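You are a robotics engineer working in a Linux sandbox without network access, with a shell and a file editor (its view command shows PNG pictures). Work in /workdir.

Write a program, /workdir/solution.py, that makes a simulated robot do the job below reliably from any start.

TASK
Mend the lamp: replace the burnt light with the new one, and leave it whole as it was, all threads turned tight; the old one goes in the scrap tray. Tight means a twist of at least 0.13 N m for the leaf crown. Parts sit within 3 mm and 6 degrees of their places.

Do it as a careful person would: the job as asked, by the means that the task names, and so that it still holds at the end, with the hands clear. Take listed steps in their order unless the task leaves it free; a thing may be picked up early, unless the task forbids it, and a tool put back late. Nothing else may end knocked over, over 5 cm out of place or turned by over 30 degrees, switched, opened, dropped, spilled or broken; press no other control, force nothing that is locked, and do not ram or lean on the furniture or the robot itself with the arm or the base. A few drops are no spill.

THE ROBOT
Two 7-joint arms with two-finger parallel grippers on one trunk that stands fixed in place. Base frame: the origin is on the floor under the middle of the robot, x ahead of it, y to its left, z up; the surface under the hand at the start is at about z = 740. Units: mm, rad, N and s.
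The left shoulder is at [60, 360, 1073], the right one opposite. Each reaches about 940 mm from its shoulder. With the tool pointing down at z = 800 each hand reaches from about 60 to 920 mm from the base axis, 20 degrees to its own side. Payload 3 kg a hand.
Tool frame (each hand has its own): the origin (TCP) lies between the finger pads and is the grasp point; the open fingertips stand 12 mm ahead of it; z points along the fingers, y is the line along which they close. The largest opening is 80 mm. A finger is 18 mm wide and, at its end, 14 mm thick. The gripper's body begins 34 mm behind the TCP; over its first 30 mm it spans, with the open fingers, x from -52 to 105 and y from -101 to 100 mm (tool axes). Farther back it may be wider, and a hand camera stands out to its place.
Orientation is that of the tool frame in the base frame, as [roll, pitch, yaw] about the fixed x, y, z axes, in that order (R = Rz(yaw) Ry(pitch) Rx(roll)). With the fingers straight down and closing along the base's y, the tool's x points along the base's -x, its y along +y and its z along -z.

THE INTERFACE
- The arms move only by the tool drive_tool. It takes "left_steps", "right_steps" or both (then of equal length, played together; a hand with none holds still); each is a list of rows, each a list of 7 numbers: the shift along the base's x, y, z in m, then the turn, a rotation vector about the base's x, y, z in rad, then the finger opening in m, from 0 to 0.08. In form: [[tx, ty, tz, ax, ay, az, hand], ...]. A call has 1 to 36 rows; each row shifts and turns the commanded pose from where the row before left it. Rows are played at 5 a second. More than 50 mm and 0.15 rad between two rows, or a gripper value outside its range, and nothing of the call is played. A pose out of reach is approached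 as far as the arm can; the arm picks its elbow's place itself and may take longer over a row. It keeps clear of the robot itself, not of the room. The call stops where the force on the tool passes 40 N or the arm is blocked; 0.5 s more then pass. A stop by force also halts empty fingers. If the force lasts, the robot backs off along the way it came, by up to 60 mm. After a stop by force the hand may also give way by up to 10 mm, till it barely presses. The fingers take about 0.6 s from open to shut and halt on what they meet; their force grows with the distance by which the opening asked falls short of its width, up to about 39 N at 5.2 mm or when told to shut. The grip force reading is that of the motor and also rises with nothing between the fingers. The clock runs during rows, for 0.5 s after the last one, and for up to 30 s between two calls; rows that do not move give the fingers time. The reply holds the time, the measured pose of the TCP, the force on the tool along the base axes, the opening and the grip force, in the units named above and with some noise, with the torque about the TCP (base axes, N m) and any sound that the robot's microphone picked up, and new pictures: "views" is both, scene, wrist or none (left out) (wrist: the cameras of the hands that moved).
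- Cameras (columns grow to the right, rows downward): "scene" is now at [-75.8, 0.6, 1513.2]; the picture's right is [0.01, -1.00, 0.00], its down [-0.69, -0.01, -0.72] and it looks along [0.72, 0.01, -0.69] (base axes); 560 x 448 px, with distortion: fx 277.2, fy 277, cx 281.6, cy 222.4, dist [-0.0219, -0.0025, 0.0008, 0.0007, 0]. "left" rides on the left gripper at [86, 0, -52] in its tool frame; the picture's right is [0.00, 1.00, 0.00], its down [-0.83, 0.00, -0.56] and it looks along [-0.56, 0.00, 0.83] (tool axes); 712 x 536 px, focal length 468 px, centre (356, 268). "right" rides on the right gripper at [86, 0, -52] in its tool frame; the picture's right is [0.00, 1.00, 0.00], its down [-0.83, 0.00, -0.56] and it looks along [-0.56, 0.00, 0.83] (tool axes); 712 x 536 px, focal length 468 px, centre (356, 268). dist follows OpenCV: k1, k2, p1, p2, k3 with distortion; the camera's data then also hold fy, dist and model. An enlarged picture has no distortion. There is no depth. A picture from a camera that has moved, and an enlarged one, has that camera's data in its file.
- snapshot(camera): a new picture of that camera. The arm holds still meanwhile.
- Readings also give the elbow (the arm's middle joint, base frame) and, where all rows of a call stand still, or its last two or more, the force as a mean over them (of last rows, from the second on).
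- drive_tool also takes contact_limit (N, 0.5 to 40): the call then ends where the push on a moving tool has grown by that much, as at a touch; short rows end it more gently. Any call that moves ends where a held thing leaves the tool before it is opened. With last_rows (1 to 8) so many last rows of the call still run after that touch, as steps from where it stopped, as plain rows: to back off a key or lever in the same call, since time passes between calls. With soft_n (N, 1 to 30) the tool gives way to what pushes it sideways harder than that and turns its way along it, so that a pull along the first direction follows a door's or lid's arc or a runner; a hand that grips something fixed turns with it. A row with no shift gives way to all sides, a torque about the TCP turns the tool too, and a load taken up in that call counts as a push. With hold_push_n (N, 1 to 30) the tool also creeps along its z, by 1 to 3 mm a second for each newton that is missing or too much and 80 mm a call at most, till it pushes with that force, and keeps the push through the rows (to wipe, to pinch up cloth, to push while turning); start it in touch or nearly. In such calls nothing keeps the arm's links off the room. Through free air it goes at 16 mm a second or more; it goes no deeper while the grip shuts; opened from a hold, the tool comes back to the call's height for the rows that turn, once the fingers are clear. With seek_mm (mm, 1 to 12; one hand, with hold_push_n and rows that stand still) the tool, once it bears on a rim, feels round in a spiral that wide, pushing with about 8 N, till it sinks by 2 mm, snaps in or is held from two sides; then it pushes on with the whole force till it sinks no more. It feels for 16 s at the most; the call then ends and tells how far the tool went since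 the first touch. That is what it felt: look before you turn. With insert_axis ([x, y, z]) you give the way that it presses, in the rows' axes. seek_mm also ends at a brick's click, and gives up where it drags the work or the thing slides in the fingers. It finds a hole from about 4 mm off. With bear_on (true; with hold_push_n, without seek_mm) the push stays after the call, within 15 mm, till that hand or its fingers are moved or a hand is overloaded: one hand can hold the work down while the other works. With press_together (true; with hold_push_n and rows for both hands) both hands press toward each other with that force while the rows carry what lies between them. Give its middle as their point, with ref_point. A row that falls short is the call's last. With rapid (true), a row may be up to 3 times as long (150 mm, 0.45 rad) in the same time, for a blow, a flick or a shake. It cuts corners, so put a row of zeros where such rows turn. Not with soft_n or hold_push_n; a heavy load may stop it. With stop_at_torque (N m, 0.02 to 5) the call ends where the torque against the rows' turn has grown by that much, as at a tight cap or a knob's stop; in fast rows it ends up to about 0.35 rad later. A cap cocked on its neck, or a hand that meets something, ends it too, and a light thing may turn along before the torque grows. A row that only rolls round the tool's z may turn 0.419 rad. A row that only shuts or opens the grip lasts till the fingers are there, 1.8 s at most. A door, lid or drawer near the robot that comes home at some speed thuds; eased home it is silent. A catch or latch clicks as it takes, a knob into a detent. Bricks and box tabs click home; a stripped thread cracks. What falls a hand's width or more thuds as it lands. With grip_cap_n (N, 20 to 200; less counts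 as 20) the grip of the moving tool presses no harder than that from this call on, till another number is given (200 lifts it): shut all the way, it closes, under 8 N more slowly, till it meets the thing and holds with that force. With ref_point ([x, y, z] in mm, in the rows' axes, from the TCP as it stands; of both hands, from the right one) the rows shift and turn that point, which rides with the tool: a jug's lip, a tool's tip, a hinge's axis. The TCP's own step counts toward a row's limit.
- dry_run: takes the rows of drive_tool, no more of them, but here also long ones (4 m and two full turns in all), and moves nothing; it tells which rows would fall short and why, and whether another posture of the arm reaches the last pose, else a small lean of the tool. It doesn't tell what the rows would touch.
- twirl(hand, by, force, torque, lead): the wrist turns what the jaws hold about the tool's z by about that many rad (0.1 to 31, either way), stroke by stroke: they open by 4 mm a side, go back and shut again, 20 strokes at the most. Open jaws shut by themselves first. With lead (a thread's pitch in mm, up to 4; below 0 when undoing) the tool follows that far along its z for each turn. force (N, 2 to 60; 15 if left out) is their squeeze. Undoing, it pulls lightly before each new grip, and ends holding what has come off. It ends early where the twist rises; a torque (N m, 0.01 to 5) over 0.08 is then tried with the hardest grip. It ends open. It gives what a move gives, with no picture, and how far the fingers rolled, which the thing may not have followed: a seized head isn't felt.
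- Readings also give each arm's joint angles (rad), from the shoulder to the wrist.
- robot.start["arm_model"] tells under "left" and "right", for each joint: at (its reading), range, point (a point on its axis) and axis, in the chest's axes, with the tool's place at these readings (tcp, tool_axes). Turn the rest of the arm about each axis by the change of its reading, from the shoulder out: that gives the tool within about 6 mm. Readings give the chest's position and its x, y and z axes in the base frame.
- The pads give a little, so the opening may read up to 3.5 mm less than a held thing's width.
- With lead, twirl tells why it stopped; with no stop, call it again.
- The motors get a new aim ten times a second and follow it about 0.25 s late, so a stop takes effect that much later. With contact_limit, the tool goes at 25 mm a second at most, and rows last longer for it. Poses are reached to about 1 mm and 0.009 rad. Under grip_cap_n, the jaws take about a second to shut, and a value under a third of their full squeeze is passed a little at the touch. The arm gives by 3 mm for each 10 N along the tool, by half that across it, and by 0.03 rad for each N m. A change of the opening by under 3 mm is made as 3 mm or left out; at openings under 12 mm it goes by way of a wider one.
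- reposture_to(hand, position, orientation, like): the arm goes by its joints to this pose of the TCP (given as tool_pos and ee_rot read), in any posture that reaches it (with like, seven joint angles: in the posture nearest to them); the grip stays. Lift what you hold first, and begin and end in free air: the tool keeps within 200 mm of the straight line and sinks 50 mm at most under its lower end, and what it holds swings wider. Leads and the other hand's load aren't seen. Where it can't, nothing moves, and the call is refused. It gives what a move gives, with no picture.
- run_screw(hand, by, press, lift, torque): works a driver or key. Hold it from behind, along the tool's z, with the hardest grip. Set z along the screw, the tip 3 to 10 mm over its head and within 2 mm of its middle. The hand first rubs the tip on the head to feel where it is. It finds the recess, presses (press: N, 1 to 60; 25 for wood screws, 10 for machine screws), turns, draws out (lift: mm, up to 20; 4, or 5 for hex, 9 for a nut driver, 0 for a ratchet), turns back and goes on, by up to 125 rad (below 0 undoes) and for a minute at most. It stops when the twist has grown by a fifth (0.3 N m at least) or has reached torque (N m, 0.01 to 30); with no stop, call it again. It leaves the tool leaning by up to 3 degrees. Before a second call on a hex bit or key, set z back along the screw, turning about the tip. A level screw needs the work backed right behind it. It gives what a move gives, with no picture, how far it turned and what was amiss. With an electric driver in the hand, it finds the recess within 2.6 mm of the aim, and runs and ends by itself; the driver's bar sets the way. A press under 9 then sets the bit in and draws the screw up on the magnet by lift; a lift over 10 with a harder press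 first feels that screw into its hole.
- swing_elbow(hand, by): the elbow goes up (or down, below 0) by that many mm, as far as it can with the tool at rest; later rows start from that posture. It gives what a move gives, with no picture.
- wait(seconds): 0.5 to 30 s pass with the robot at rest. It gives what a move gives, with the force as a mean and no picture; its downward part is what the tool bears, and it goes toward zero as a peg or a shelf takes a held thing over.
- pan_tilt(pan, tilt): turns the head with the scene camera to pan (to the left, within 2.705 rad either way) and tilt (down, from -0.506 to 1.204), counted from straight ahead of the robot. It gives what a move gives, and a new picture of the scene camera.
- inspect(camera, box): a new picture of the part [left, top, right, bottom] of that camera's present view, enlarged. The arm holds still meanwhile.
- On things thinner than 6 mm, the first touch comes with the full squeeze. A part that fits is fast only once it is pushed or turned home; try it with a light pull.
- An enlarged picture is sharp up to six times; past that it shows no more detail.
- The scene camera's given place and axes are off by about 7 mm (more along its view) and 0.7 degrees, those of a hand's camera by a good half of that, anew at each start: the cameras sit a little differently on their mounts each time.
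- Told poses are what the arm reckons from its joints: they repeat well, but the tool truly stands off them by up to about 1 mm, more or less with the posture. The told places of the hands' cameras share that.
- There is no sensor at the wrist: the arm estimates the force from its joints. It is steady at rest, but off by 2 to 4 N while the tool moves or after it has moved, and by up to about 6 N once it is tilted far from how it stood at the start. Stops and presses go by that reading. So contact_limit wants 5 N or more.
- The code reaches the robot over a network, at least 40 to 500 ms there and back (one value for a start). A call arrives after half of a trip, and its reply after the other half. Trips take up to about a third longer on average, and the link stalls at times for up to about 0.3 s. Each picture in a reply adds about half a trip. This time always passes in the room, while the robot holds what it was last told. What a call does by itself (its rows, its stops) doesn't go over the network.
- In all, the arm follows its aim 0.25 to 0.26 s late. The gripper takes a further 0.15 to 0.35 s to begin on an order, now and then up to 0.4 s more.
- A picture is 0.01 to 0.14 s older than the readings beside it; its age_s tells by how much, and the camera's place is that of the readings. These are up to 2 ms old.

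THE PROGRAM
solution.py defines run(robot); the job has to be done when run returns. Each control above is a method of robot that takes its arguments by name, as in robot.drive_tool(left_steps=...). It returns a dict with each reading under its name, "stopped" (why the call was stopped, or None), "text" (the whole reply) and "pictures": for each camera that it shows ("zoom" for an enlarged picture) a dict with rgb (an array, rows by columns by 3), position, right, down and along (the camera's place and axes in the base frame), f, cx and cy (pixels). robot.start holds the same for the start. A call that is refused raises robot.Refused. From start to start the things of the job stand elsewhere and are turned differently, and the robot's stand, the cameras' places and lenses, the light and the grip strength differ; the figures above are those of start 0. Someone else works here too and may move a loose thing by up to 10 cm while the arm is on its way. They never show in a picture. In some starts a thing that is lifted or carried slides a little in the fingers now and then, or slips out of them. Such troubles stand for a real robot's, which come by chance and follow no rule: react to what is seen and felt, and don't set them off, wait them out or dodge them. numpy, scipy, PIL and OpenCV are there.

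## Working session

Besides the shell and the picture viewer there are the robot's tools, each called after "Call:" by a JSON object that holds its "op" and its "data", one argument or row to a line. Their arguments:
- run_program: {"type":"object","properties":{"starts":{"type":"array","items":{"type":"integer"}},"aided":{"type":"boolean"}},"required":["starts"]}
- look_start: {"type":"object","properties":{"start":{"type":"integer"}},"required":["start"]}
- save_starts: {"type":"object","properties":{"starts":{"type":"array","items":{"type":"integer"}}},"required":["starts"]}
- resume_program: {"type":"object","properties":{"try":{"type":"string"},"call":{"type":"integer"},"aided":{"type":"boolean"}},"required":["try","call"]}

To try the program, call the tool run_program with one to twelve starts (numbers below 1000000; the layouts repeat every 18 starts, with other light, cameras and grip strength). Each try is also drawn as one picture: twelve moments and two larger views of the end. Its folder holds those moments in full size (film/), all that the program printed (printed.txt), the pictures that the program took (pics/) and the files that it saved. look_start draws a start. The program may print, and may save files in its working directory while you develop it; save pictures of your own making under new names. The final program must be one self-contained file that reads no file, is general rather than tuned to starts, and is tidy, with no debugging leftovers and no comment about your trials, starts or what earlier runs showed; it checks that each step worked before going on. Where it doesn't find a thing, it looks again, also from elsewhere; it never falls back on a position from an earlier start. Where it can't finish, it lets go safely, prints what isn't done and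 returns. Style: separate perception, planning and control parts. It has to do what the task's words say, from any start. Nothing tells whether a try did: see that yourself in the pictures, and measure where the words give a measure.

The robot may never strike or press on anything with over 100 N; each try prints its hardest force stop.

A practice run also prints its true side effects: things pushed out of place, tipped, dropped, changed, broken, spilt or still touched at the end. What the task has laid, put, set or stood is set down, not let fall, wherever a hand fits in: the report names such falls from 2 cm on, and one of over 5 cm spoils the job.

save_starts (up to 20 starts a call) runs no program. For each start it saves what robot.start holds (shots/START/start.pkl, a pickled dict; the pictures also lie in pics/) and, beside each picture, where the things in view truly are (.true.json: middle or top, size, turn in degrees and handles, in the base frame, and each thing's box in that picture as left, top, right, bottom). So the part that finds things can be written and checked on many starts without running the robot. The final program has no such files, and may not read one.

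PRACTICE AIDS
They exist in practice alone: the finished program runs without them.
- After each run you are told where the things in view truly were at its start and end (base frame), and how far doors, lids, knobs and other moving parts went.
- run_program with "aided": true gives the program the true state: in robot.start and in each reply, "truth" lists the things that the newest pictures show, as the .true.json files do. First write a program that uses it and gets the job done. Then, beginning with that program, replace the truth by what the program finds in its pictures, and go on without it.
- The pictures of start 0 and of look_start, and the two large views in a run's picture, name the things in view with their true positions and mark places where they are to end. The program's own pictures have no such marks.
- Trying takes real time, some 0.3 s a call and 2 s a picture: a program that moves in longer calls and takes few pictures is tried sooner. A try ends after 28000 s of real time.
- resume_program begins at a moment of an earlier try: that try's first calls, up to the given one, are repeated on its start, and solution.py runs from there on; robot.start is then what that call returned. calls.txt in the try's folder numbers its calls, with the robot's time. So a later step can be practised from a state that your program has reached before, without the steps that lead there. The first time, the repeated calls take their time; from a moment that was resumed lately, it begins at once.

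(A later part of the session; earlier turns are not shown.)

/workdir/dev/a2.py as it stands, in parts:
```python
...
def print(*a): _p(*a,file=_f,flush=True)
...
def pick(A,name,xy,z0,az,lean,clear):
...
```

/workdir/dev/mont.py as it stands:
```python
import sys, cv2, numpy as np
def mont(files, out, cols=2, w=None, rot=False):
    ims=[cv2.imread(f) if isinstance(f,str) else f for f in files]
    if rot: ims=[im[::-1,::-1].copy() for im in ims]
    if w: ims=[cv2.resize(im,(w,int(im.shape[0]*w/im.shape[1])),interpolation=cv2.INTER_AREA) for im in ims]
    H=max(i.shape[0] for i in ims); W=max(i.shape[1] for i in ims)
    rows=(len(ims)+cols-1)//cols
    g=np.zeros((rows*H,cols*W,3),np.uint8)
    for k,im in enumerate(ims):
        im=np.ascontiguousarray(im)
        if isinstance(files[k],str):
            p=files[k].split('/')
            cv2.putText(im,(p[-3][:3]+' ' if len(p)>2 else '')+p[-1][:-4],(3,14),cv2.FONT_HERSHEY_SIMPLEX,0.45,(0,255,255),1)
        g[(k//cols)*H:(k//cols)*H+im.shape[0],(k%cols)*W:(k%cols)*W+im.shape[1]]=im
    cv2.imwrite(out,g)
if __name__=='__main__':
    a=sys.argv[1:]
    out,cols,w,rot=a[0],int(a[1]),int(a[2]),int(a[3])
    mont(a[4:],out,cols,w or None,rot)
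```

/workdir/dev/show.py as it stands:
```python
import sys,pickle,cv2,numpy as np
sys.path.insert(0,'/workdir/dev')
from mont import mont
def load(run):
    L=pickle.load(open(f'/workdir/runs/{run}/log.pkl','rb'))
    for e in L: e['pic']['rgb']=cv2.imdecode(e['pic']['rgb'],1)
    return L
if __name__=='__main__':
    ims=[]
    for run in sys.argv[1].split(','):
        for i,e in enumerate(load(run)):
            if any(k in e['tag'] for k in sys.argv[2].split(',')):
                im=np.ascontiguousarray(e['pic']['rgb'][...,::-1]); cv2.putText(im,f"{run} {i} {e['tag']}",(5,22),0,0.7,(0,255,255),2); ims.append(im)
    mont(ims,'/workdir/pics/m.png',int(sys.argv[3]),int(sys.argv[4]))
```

View /workdir/pics/m.png

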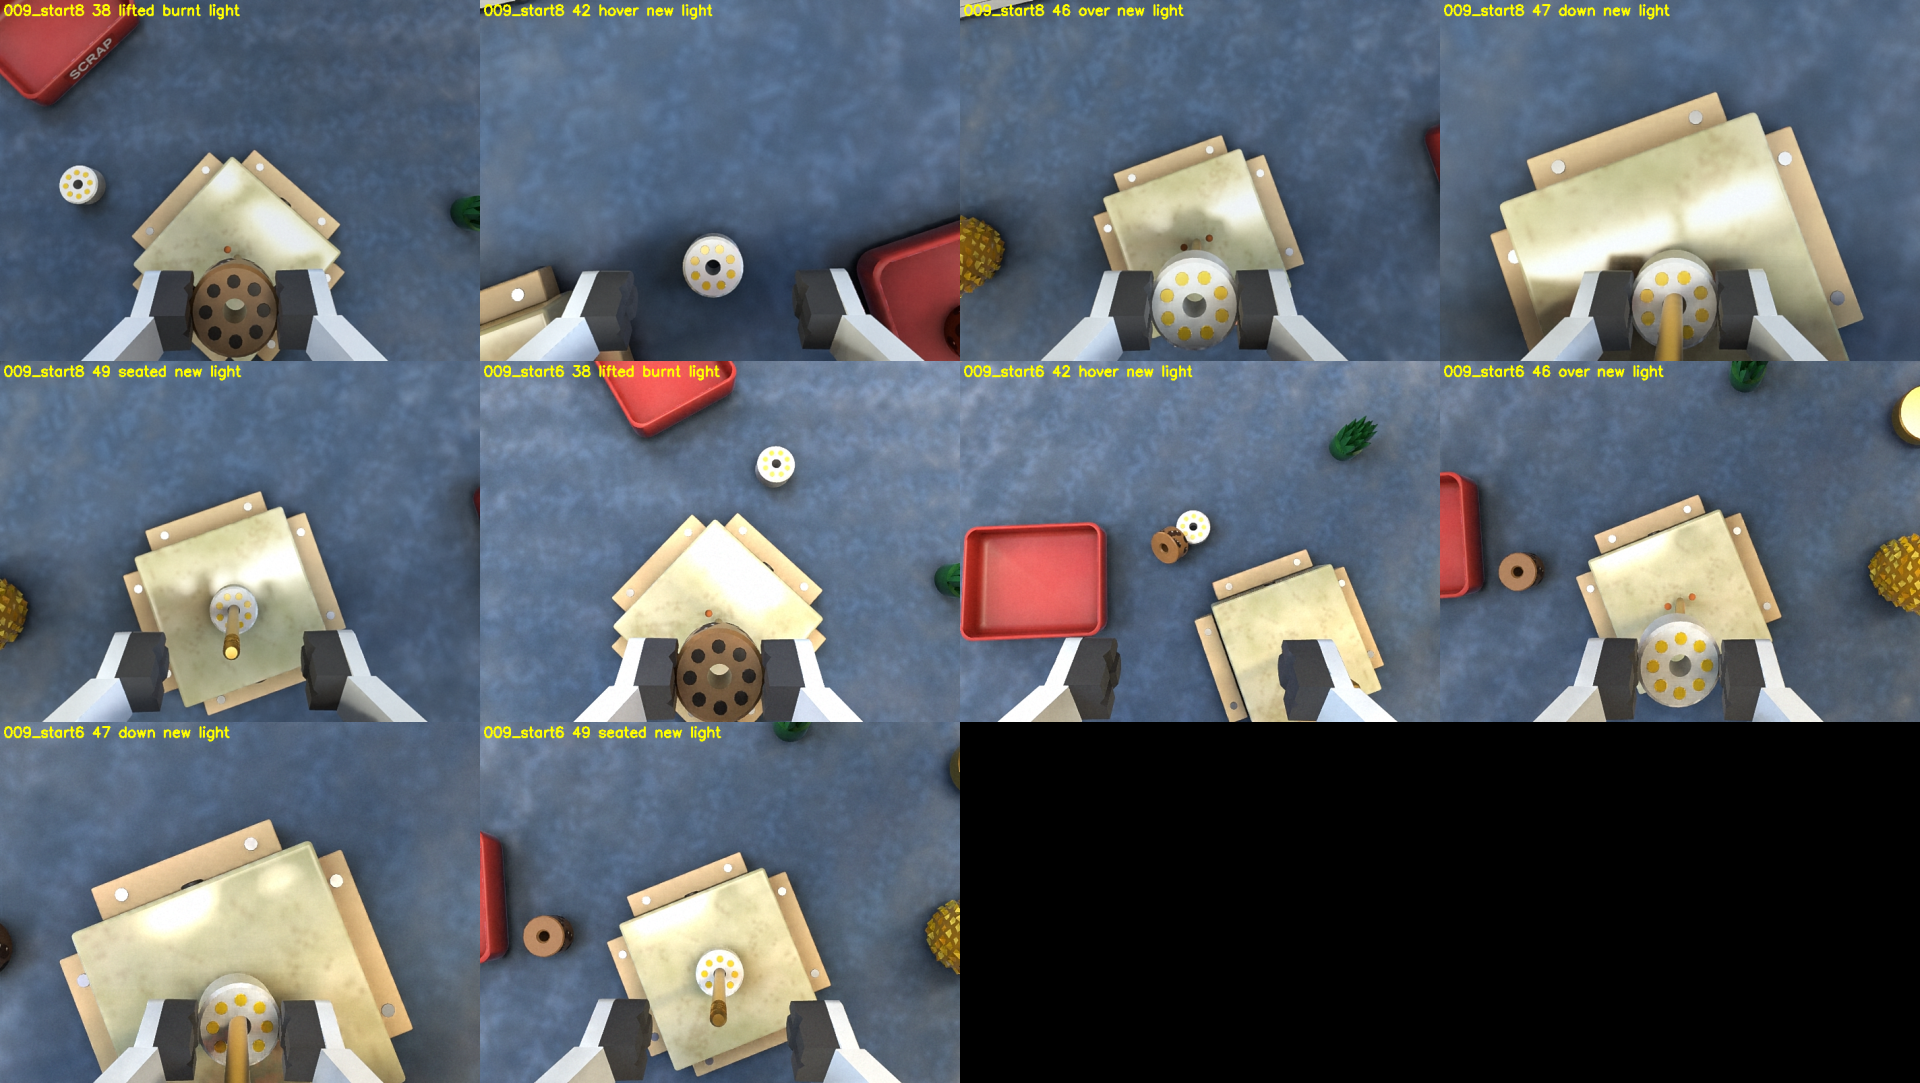

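```bash
cd /workdir && cat > dev/lying.py <<'E'
import sys,glob,pickle,numpy as np
for f in sorted(glob.glob('runs/00[89]*/log.pkl')):
    L=pickle.load(open(f,'rb')); last={}
    for i,e in enumerate(L):
        for t in e['truth'] or []:
            if 'centre' in t and t['tilt']>20:
                k=(t['name'],tuple(np.round(np.array(t['centre'])/6)))
                last.setdefault(k,[t['centre'],t['tilt'],[]])[2].append(i)
    for k,v in last.items(): print(f.split('/')[1],k[0],v[0],v[1],v[2][:8])
E
python3 dev/lying.py; python3 - <<'E'
import json,glob,numpy as np
for s in range(18):
    T=json.load(open(f'/workdir/shots/{s}/pics/000_scene.true.json'))
    T=T if isinstance(T,list) else T.get('things',T)
    d={t['name']:t for t in T if 'centre' in t}
    if s==0: print([t for t in T][:2])
    o=[]
    for n in ('leaf crown','new light','scrap tray','pineapple lamp leaflet'):
        if n in d:
            c=np.array(d[n]['centre'][:2]); o.append(f"{n[:5]} {c.astype(int)} L{np.hypot(*(c-[60,360])):.0f} R{np.hypot(*(c-[60,-360])):.0f}")
    print(s,' | '.join(o))
E
ls runs/00[3-7]*/pics | head -80 | tr '\n' ' '
```

```text
008_start0 frosted diffuser [764.0, 180.0, 763.0] 78 [53, 59]
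008_start0 frosted diffuser [765.0, 179.0, 763.0] 78 [60]
008_start0 frosted diffuser [779.0, 166.0, 768.0] 67 [61, 66, 67]
008_start0 citrine shade [728.0, 225.0, 768.0] 90 [61, 62, 63, 64, 65, 66, 67]
008_start0 frosted diffuser [791.0, 149.0, 764.0] 105 [68, 73, 74]
008_start0 citrine shade [724.0, 238.0, 768.0] 90 [68, 69, 70, 71, 72, 73, 74, 75]
008_start0 frosted diffuser [798.0, 149.0, 764.0] 106 [75, 76, 77]
008_start0 leaf crown [757.0, 174.0, 760.0] 68 [75, 76, 77]
008_start11 frosted diffuser [760.0, 25.0, 757.0] 90 [61, 66, 67]
008_start11 citrine shade [593.0, 195.0, 768.0] 90 [61]
008_start11 citrine shade [587.0, 195.0, 768.0] 90 [62, 63, 64, 65, 66, 67, 68, 69]
008_start11 frosted diffuser [751.0, 22.0, 757.0] 90 [68, 73, 74, 75, 76, 77]
008_start11 brass collar [820.0, 15.0, 754.0] 160 [68, 69, 70, 71, 72, 73, 74, 75]
008_start11 citrine shade [582.0, 195.0, 767.0] 90 [70, 71, 72, 73, 74, 75, 76, 77]
008_start11 leaf crown [795.0, 44.0, 754.0] 89 [75, 76, 77]
008_start7 frosted diffuser [721.0, 32.0, 763.0] 78 [52, 53, 56, 57, 58]
009_start4 frosted diffuser [812.0, 324.0, 775.0] 23 [24]
009_start4 citrine shade [817.0, 326.0, 785.0] 25 [24]
009_start4 marble lamp foot [785.0, 253.0, 770.0] 118 [24, 25, 26, 27, 28, 29, 30, 31]
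009_start4 burnt light [785.0, 232.0, 781.0] 118 [25, 32, 33, 34, 35, 41]
009_start5 frosted diffuser [804.0, 387.0, 757.0] 90 [30, 31, 32, 33, 34, 35, 36, 37]
009_start6 burnt light [528.0, 95.0, 755.0] 134 [41, 42]
009_start7 leaf crown [230.0, -749.0, 14.0] 89 [78, 79]
[{'name': 'citrine shade', 'centre': [735.0, 210.0, 804.0], 'size': [56.0, 54.0, 72.0], 'yaw': -90.0, 'tilt': 0, 'foot_top_z': [768.0, 840.0], 'box': [224, 205, 240, 223]}, {'name': 'brass collar', 'centre': [735.0, 210.0, 842.0], 'size': [43.0, 42.0, 14.0], 'yaw': -90.0, 'tilt': 0, 'foot_top_z': [835.0, 849.0], 'box': [225, 201, 237, 210]}]
0 leaf  [735 210] L691 R883 | new l [622 158] L597 R764 | scrap [725 -40] L776 R738
1 leaf  [635  10] L673 R684 | new l [ 669 -133] L784 R650 | scrap [ 625 -240] L824 R578
2 leaf  [685 110] L673 R782 | new l [752 -86] L823 R744 | scrap [ 644 -128] L761 R628
3 leaf  [785  10] L805 R814 | new l [649 -51] L718 R665
4 leaf  [785 160] L752 R892 | new l [645  48] L663 R713 | scrap [775 -90] L845 R764
5 leaf  [735 110] L720 R823 | new l [754 -18] L790 R774 | scrap [ 725 -140] L832 R700
6 leaf  [635 160] L609 R775 | new l [523 114] L524 R663 | scrap [519 -16] L593 R574
7 leaf  [685  10] L716 R726 | new l [596 124] L586 R722 | scrap [ 675 -240] L859 R627
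8 leaf  [635 160] L609 R775 | new l [675  40] L693 R734 | scrap [598 -68] L687 R612 | pinea [941 173] L901 R1030
9 leaf  [735 110] L720 R823 | new l [821   6] L839 R844 | scrap [704 -53] L765 R713
10 leaf  [785 160] L752 R892 | new l [835  42] L838 R873 | scrap [676 -25] L726 R701
11 leaf  [785  10] L805 R814 | new l [ 654 -220] L830 R610
12 leaf  [735  60] L739 R795 | new l [714 -68] L782 R716 | scrap [ 669 -157] L799 R642
13 leaf  [635 160] L609 R775 | new l [687  60] L695 R755 | scrap [508  22] L561 R589
14 leaf  [785  60] L785 R838 | new l [659 -77] L741 R662 | scrap [ 775 -190] L902 R735
15 leaf  [785 160] L752 R892 | new l [656  30] L681 R712 | scrap [824 -50] L867 R824
16 leaf  [785 160] L752 R892 | new l [664  30] L688 R719
17 leaf  [685 110] L673 R782 | new l [ 667 -126] L778 R651 | scrap [750 -18] L787 R770
runs/003_start2/pics: 000_left.json 000_left.png 000_right.json 000_right.png 000_scene.json 000_scene.png 004_left.json 004_left.png 005_right.json 005_right.png 006_zoom.json 006_zoom.png 010_left.json 010_left.png 014_left.json 014_left.png 015_zoom.json 015_zoom.png 017_left.json 017_left.png 018_zoom.json 018_zoom.png 030_zoom.json 030_zoom.png 033_zoom.json 033_zoom.png 036_zoom.json 036_zoom.png 039_zoom.json 039_zoom.png 042_zoom.json 042_zoom.png 045_zoom.json 045_zoom.png 048_zoom.json 048_zoom.png  runs/004_start2/pics: 051_zoom.json 051_zoom.png 052_left.json 052_left.png  runs/005_start2/pics: 055_zoom.json 055_zoom.png 061_left.json 061_left.png 064_left.json 064_left.png 067_left.json 067_left.png 068_zoom.json 068_zoom.png 069_zoom.json 069_zoom.png 072_left.json 072_left.png 073_zoom.json 073_zoom.png 075_left.json 075_left.png 076_zoom.json 076_zoom.png 080_zoom.json 080_zoom.png 085_left.json 085_left.png 088_left.json 088_left.png 091_left.json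 091_left.png 092_zoom.json 092_zoom.png 096_left.json 096_left.png 097_zoom.json 097_zoom.png 099_left.json 
```

```bash
cd /workdir && cat > dev/pick.py <<'E'
import sys,cv2,numpy as np
sys.path.insert(0,'/workdir/dev')
from show import load; from mont import mont
ims=[];C={}
for a in sys.argv[3:]:
    run,ii=a.split(':')
    if run not in C: C[run]=load(run)
    for i in ii.split(','):
        e=C[run][int(i)]; im=np.ascontiguousarray(e['pic']['rgb'][...,::-1]); cv2.putText(im,f"{run} {i} {e['tag']}",(5,22),0,0.7,(0,255,255),2); ims.append(im)
mont(ims,'/workdir/pics/m.png',int(sys.argv[1]),int(sys.argv[2]))
E
python3 dev/pick.py 4 480 008_start0:62,67,69 008_start11:62,67,70,76 009_start4:23,24 009_start5:29,30,31; grep -n -B6 -A3 "left the tool" runs/009_start5/log.txt runs/009_start6/log.txt | cut -c1-250 | head -60;  grep -c "left the tool" runs/00[89]*/log.txt
```

```text
runs/009_start5/log.txt-64-   T frosted diffuser [736.0, 110.0, 798.0] -98.0 0 [768.0, 829.0]
runs/009_start5/log.txt-65-129.7 l go [732.2, 111.0, 826.3, -0.356, 0.639] F [0.2, 0.9, -0.9] M [-0.42, 0.08, -0.04] gap 58.2 0.1 
runs/009_start5/log.txt-66-131.3 l grip [732.3, 111.3, 826.5, -0.356, 0.639] F [0.3, 0.8, -0.9] M [-0.42, 0.08, -0.02] gap 33.4 28.5 
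runs/009_start5/log.txt-67-   T frosted diffuser [736.0, 110.0, 799.0] -98.0 0 [768.0, 829.0]
runs/009_start5/log.txt-68-134.9 l shift [732.0, 111.3, 928.1, -0.356, 0.639] F [1.7, 0.4, -1.1] M [-0.16, 0.17, -0.06] gap 33.4 28.7 
runs/009_start5/log.txt-69-   T frosted diffuser [735.0, 110.0, 900.0] -98.0 0 [869.0, 930.0]
runs/009_start5/log.txt:70:138.1 l go [784.5, 421.8, 807.9, -0.356, 0.641] F [0.8, -0.5, -0.9] M [-0.52, 0.2, -0.04] gap 0.0 20.7 ['stopped in row 11 (left hand): the held thing left the tool; the commanded pose is now the measured one']
runs/009_start5/log.txt-71-   T frosted diffuser [804.0, 387.0, 757.0] -154.0 90 [734.0, 781.0]
runs/009_start5/log.txt-72-139.1 l settle [784.3, 422.8, 808.2, -0.355, 0.639] F [0.6, -0.8, -1.4] M [-0.46, 0.0, -0.09] gap 0.0 20.8 
runs/009_start5/log.txt-73-139.9 l settle [783.5, 422.6, 808.8, -0.355, 0.639] F [0.5, -0.7, -1.8] M [-0.47, 0.0, -0.04] gap 0.0 21.1 
runs/009_start0/log.txt:0
runs/009_start1/log.txt:0
runs/009_start10/log.txt:0
runs/009_start11/log.txt:0
runs/009_start2/log.txt:0
runs/009_start3/log.txt:0
runs/009_start4/log.txt:0
runs/009_start5/log.txt:1
runs/009_start6/log.txt:0
runs/009_start7/log.txt:0
runs/009_start8/log.txt:0
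runs/009_start9/log.txt:0
```

View /workdir/pics/m.png

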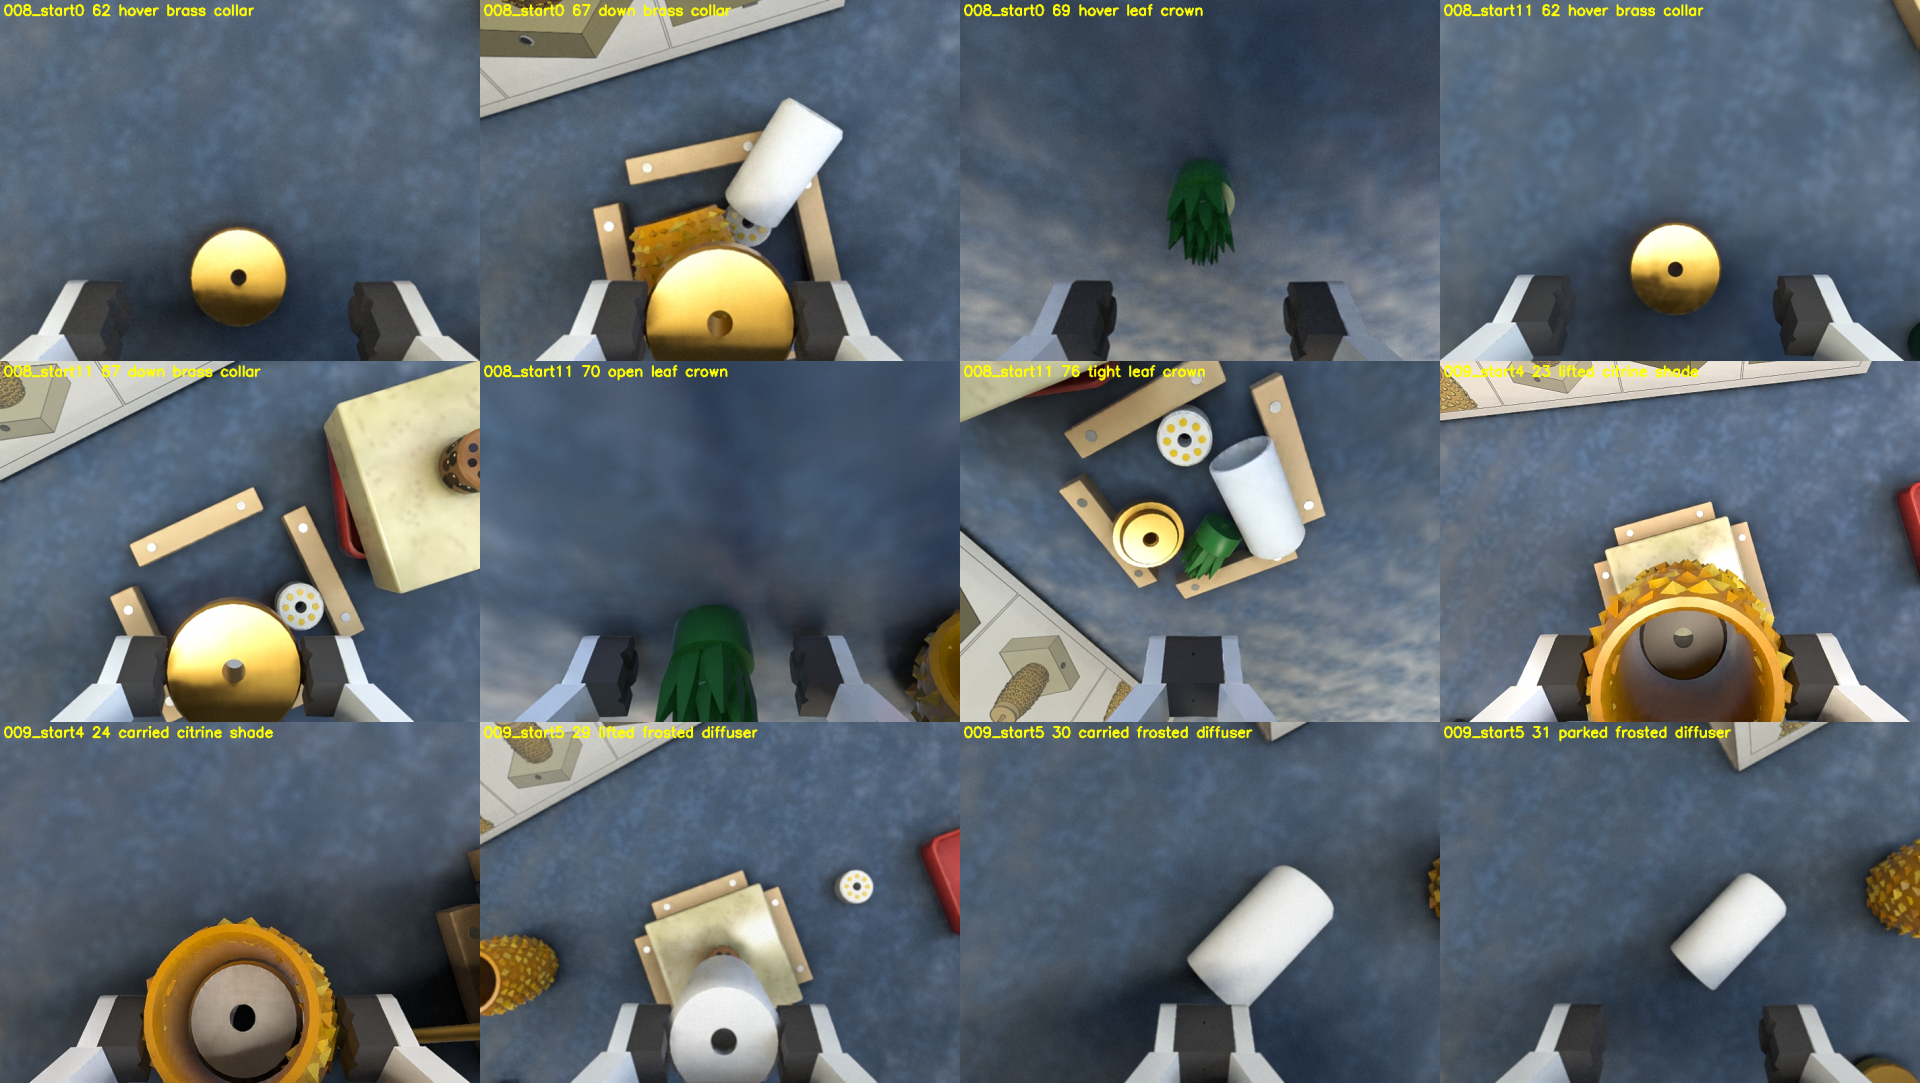

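```bash
cd /workdir; grep -n -A12 "T citrine shade" runs/009_start4/log.txt | cut -c1-200 | head -24; python3 - <<'E'
import pickle
L=pickle.load(open('runs/009_start4/log.pkl','rb'))
for i in (20,21,22,23,24):
    e=L[i]; print(i,e['tag'],e['p'],[(t['name'][:8],t['centre'],t['tilt'],t['foot_top_z']) for t in e['truth'] if 'centre' in t and t['name'][:3] in('mar','fro','cit','bur')])
E
grep -n -A14 "heard: pop" runs/009_start6/log.txt | cut -c1-200 | head -24
```

```text
51:   T citrine shade [787.0, 159.0, 804.0] -90.0 0 [768.0, 840.0]
52-124.1 l go [783.1, 160.8, 825.3, -0.268, 0.635] F [-0.4, 1.6, -0.3] M [-0.09, -0.13, 0.09] gap 77.6 0.1 
53-126.8 l grip [783.2, 160.7, 825.5, -0.269, 0.635] F [-0.3, 1.4, -0.7] M [-0.05, -0.14, 0.1] gap 54.0 38.1 
54:   T citrine shade [787.0, 160.0, 804.0] -90.0 0 [768.0, 840.0]
55-130.6 l shift [782.3, 160.9, 926.9, -0.267, 0.635] F [0.9, 1.7, -4.4] M [-0.04, -0.28, -0.2] gap 54.0 38.1 
56:   T citrine shade [786.0, 160.0, 905.0] -90.0 0 [869.0, 941.0]
57-133.4 l go [818.2, 326.7, 809.1, -0.277, 0.642] F [0.4, 2.3, -2.3] M [-0.14, -0.12, -0.02] gap 54.0 38.1 ['stops so far: 1, the hardest at 65 N', 'stopped in row 7 (left hand): the force on the too
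58:   T citrine shade [817.0, 326.0, 785.0] -90.0 25 [739.0, 831.0]
59-134.8 l settle [819.5, 327.4, 809.0, -0.275, 0.642] F [-0.9, 1.2, -1.4] M [-0.17, -0.05, 0.11] gap 54.0 37.8 ['stops so far: 1, the hardest at 65 N']
60-135.7 l settle [818.6, 327.6, 808.2, -0.272, 0.639] F [0.5, 1.9, -0.1] M [-0.33, 0.08, 0.25] gap 54.0 38.7 ['stops so far: 1, the hardest at 65 N']
61-137.4 l touch [817.6, 326.6, 807.8, -0.273, 0.637] F [0.1, 1.1, -1.3] M [0.05, 0.03, -0.01] gap 54.0 37.8 ['stops so far: 1, the hardest at 65 N', "stopped in row 4 (left hand): the force on the to
62-138.7 l grip [818.5, 327.3, 808.3, -0.274, 0.64] F [1.0, 2.2, 2.4] M [-0.21, 0.22, -0.01] gap 70.0 0.0 ['stops so far: 1, the hardest at 65 N']
63-139.9 l shift [818.3, 327.2, 856.6, -0.275, 0.641] F [-0.1, 1.9, -2.1] M [-0.23, -0.23, -0.07] gap 70.0 0.0 ['stops so far: 1, the hardest at 65 N']
64:   T citrine shade [803.0, 326.0, 778.0] -89.0 7 [738.0, 819.0]
65-142.6 l go [782.7, 160.9, 881.0, -0.263, 0.644] F [0.8, 0.4, -0.9] M [0.0, -0.05, -0.14] gap 58.0 0.0 ['stops so far: 1, the hardest at 65 N']
66-   T frosted diffuser [802.0, 325.0, 772.0] -82.0 5 [739.0, 804.0]
67-146.0 l go [781.5, 160.2, 826.4, -0.273, 0.634] F [-0.1, 2.2, -1.1] M [-0.11, -0.06, -0.14] gap 58.0 0.0 ['stops so far: 1, the hardest at 65 N']
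68-146.9 l settle [782.0, 161.4, 827.3, -0.271, 0.632] F [0.4, 1.6, -2.1] M [-0.04, -0.06, 0.0] gap 58.0 0.1 ['stops so far: 1, the hardest at 65 N']
69-147.9 l settle [781.8, 161.0, 827.2, -0.273, 0.634] F [0.2, 2.1, -1.4] M [-0.08, -0.05, -0.04] gap 58.0 0.1 ['stops so far: 1, the hardest at 65 N']
70-150.0 l grip [781.7, 160.6, 827.0, -0.272, 0.63] F [0.8, 0.9, -0.5] M [-0.03, -0.04, 0.07] gap 0.0 29.8 ['stops so far: 1, the hardest at 65 N']
71-   T frosted diffuser [802.0, 325.0, 772.0] -82.0 5 [739.0, 804.0]
72-153.7 l shift [782.2, 160.7, 928.3, -0.272, 0.63] F [-0.6, 1.4, -2.2] M [-0.04, -0.31, -0.07] gap 0.0 29.2 ['stops so far: 1, the hardest at 65 N']
73-   T frosted diffuser [802.0, 325.0, 772.0] -82.0 5 [739.0, 804.0]
74-157.2 l go [806.4, 474.9, 808.4, -0.272, 0.63] F [-1.2, 1.6, -0.8] M [-0.07, -0.23, 0.14] gap 0.0 29.4 ['stops so far: 1, the hardest at 65 N']
20 hover citrine shade [783.3 160.8 880.7] [('frosted ', [785.0, 160.0, 798.0], 0, [768.0, 829.0]), ('citrine ', [787.0, 159.0, 804.0], 0, [768.0, 840.0]), ('burnt li', [785.0, 161.0, 776.0], 0, [768.0, 783.0]), ('marble l', [785.0, 161.0, 800.0], 0, [740.0, 859.0])]
21 open citrine shade [783.1 160.8 825.3] [('frosted ', [785.0, 160.0, 798.0], 0, [768.0, 829.0]), ('citrine ', [787.0, 159.0, 804.0], 0, [768.0, 840.0]), ('marble l', [785.0, 161.0, 800.0], 0, [740.0, 859.0])]
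22 shut citrine shade [783.2 160.7 825.5] [('frosted ', [786.0, 160.0, 798.0], 0, [768.0, 829.0]), ('citrine ', [787.0, 160.0, 804.0], 0, [768.0, 840.0]), ('marble l', [785.0, 161.0, 800.0], 0, [740.0, 859.0])]
23 lifted citrine shade [782.3 160.9 926.9] [('frosted ', [785.0, 161.0, 860.0], 0, [829.0, 890.0]), ('citrine ', [786.0, 160.0, 905.0], 0, [869.0, 941.0]), ('marble l', [785.0, 161.0, 800.0], 0, [740.0, 859.0])]
24 carried citrine shade [818.2 326.7 809.1] [('frosted ', [812.0, 324.0, 775.0], 23, [740.0, 809.0]), ('citrine ', [817.0, 326.0, 785.0], 25, [739.0, 831.0]), ('marble l', [785.0, 253.0, 770.0], 118, [698.0, 842.0])]
102:216.3 l pull [637.8, 162.4, 791.5, 3.884, 0.715] F [3.4, 2.6, -0.1] M [0.25, -0.1, 0.08] gap 26.0 32.1 ['right_still pressing with: 25', 'heard: pop']
103-     holder [647.2, 109.4, 781.9] [-13.2, -12.3, 20.9]
104-   T marble lamp foot [636.0, 161.0, 800.0] -90.0 0 [740.0, 859.0]
105-   T burnt light [636.0, 161.0, 781.0] -90.0 0 [774.0, 789.0]
106-218.8 l shift [637.4, 162.5, 807.0, 3.885, 0.715] F [1.0, 1.7, 3.7] M [0.22, -0.16, 0.05] gap 26.0 32.1 ['right_still pressing with: 25']
107-221.0 r go [583.5, 49.1, 827.4, 0.722, 0.791] F [-2.6, -0.3, 1.1] M [-0.22, -0.42, -0.15] gap 80.0 0.0 
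108-225.6 r go [431.3, -429.6, 1079.1, 0.742, 0.8] F [-2.5, -0.8, 0.1] M [-0.19, -0.54, -0.17] gap 80.0 0.1 
109-228.4 l shift [637.5, 162.1, 885.7, 3.884, 0.716] F [1.5, -0.3, 0.9] M [0.33, 0.04, -0.07] gap 26.0 31.7 
110-   T marble lamp foot [636.0, 161.0, 800.0] -90.0 0 [740.0, 859.0]
111-   T burnt light [636.0, 161.0, 876.0] -90.0 0 [868.0, 883.0]
112-231.5 l go [609.4, 120.4, 886.3, 2.773, 0.721] F [1.7, 0.4, -0.3] M [0.13, 0.09, -0.02] gap 26.0 31.9 ['left hand out of reach, approached as far as the arm can: row 9 (row 9: joint 1 at its end (
113-   T scrap tray [519.0, -16.0, 751.0] -107.0 0 [740.0, 762.0]
114-233.1 l go [609.3, 121.3, 886.3, 2.768, 0.719] F [0.5, -0.5, 0.4] M [0.18, -0.07, -0.09] gap 26.0 31.7 ['left hand out of reach, approached as far as the arm can: row 1 (row 1: joint 1 at its end 
115-   T burnt light [607.0, 122.0, 876.0] -154.0 1 [868.0, 884.0]
116-234.6 l settle [603.4, 113.5, 878.1, 2.768, 0.719] F [1.6, 1.4, 3.5] M [0.11, -0.14, 0.15] gap 26.0 31.7 ['left hand out of reach, approached as far as the arm can: row 1 (row 1: joint 1 at its en
```

```bash
cd /workdir
ls runs/009_start8/pics | wc -l; ls runs/00[3-7]*/pics/*zoom.png | wc -l; python3 dev/mont.py pics/m.png 8 240 0 $(ls runs/00[3-7]*/pics/*zoom.png | head -48)
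```

```text
166
32
```

View /workdir/pics/m.png

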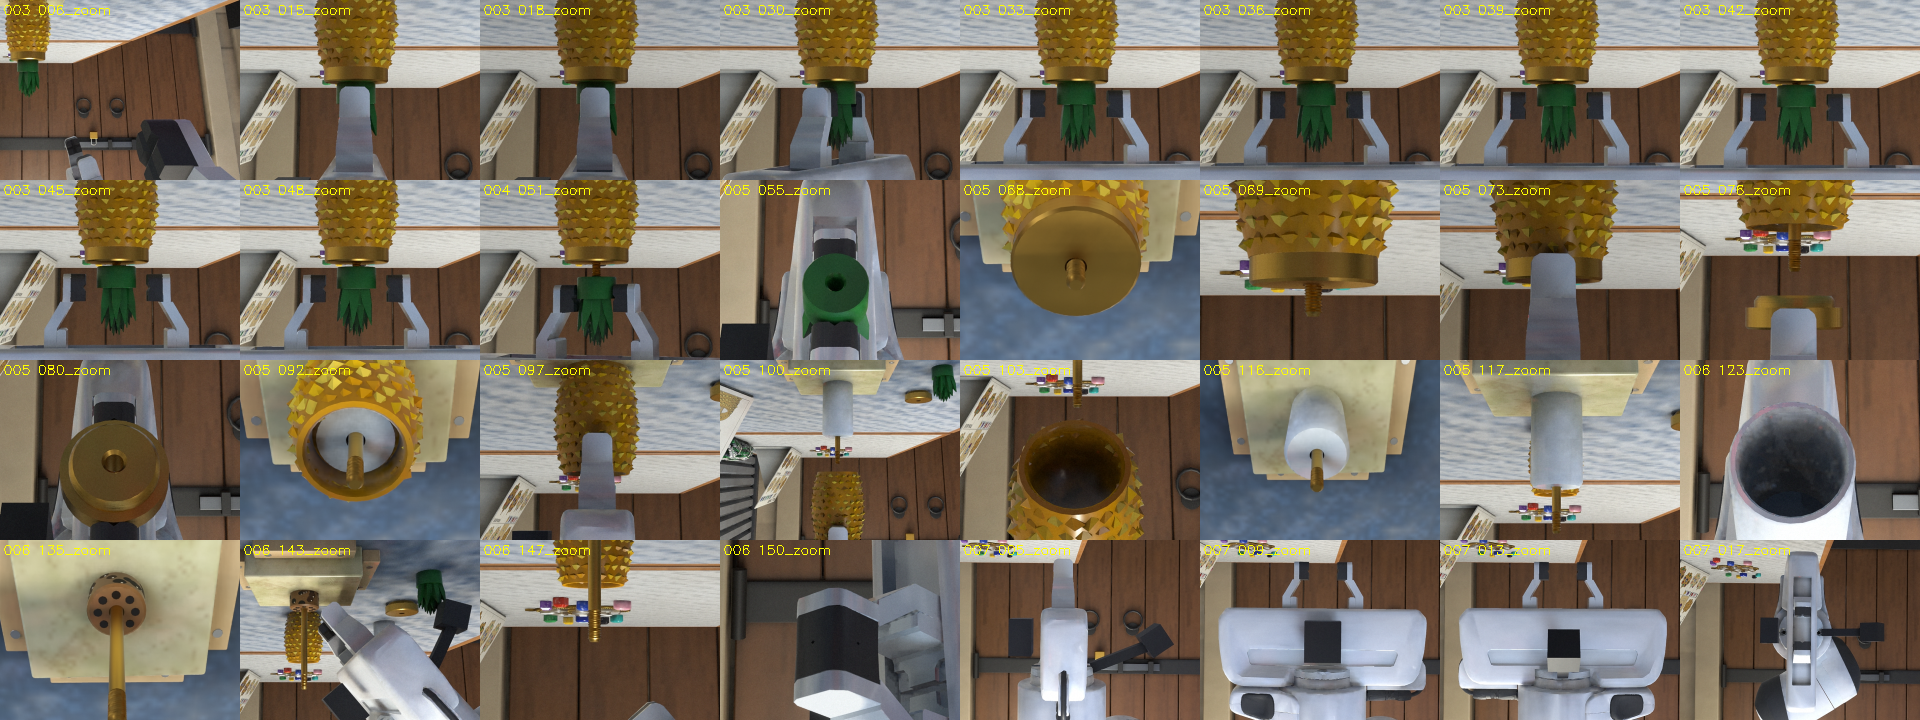

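```bash
cd /workdir && python3 dev/mont.py pics/m.png 3 640 1 runs/005_start2/pics/{100,117,076,097}_zoom.png runs/003_start2/pics/033_zoom.png runs/006_start2/pics/135_zoom.png; python3 - <<'E'
import pickle
L=pickle.load(open('runs/009_start8/log.pkl','rb'))
S={}
for e in L:
    for t in e['truth'] or []:
        if 'size' in t: S[t['name']]=t['size']
print(S)
E
```

```text
{'citrine shade': [56.0, 54.0, 72.0], 'brass collar': [43.0, 42.0, 14.0], 'new light': [28.0, 28.0, 15.0], 'leaf crown': [28.0, 28.0, 45.0], 'scrap tray': [110.0, 90.0, 22.0], 'marble lamp foot': [100.0, 100.0, 119.0], 'pineapple lamp leaflet': [420.0, 193.0, 265.0], 'frosted diffuser': [35.0, 34.0, 61.0], 'burnt light': [28.0, 28.0, 15.0], 'lamp box': [92.0, 92.0, 225.0]}
```

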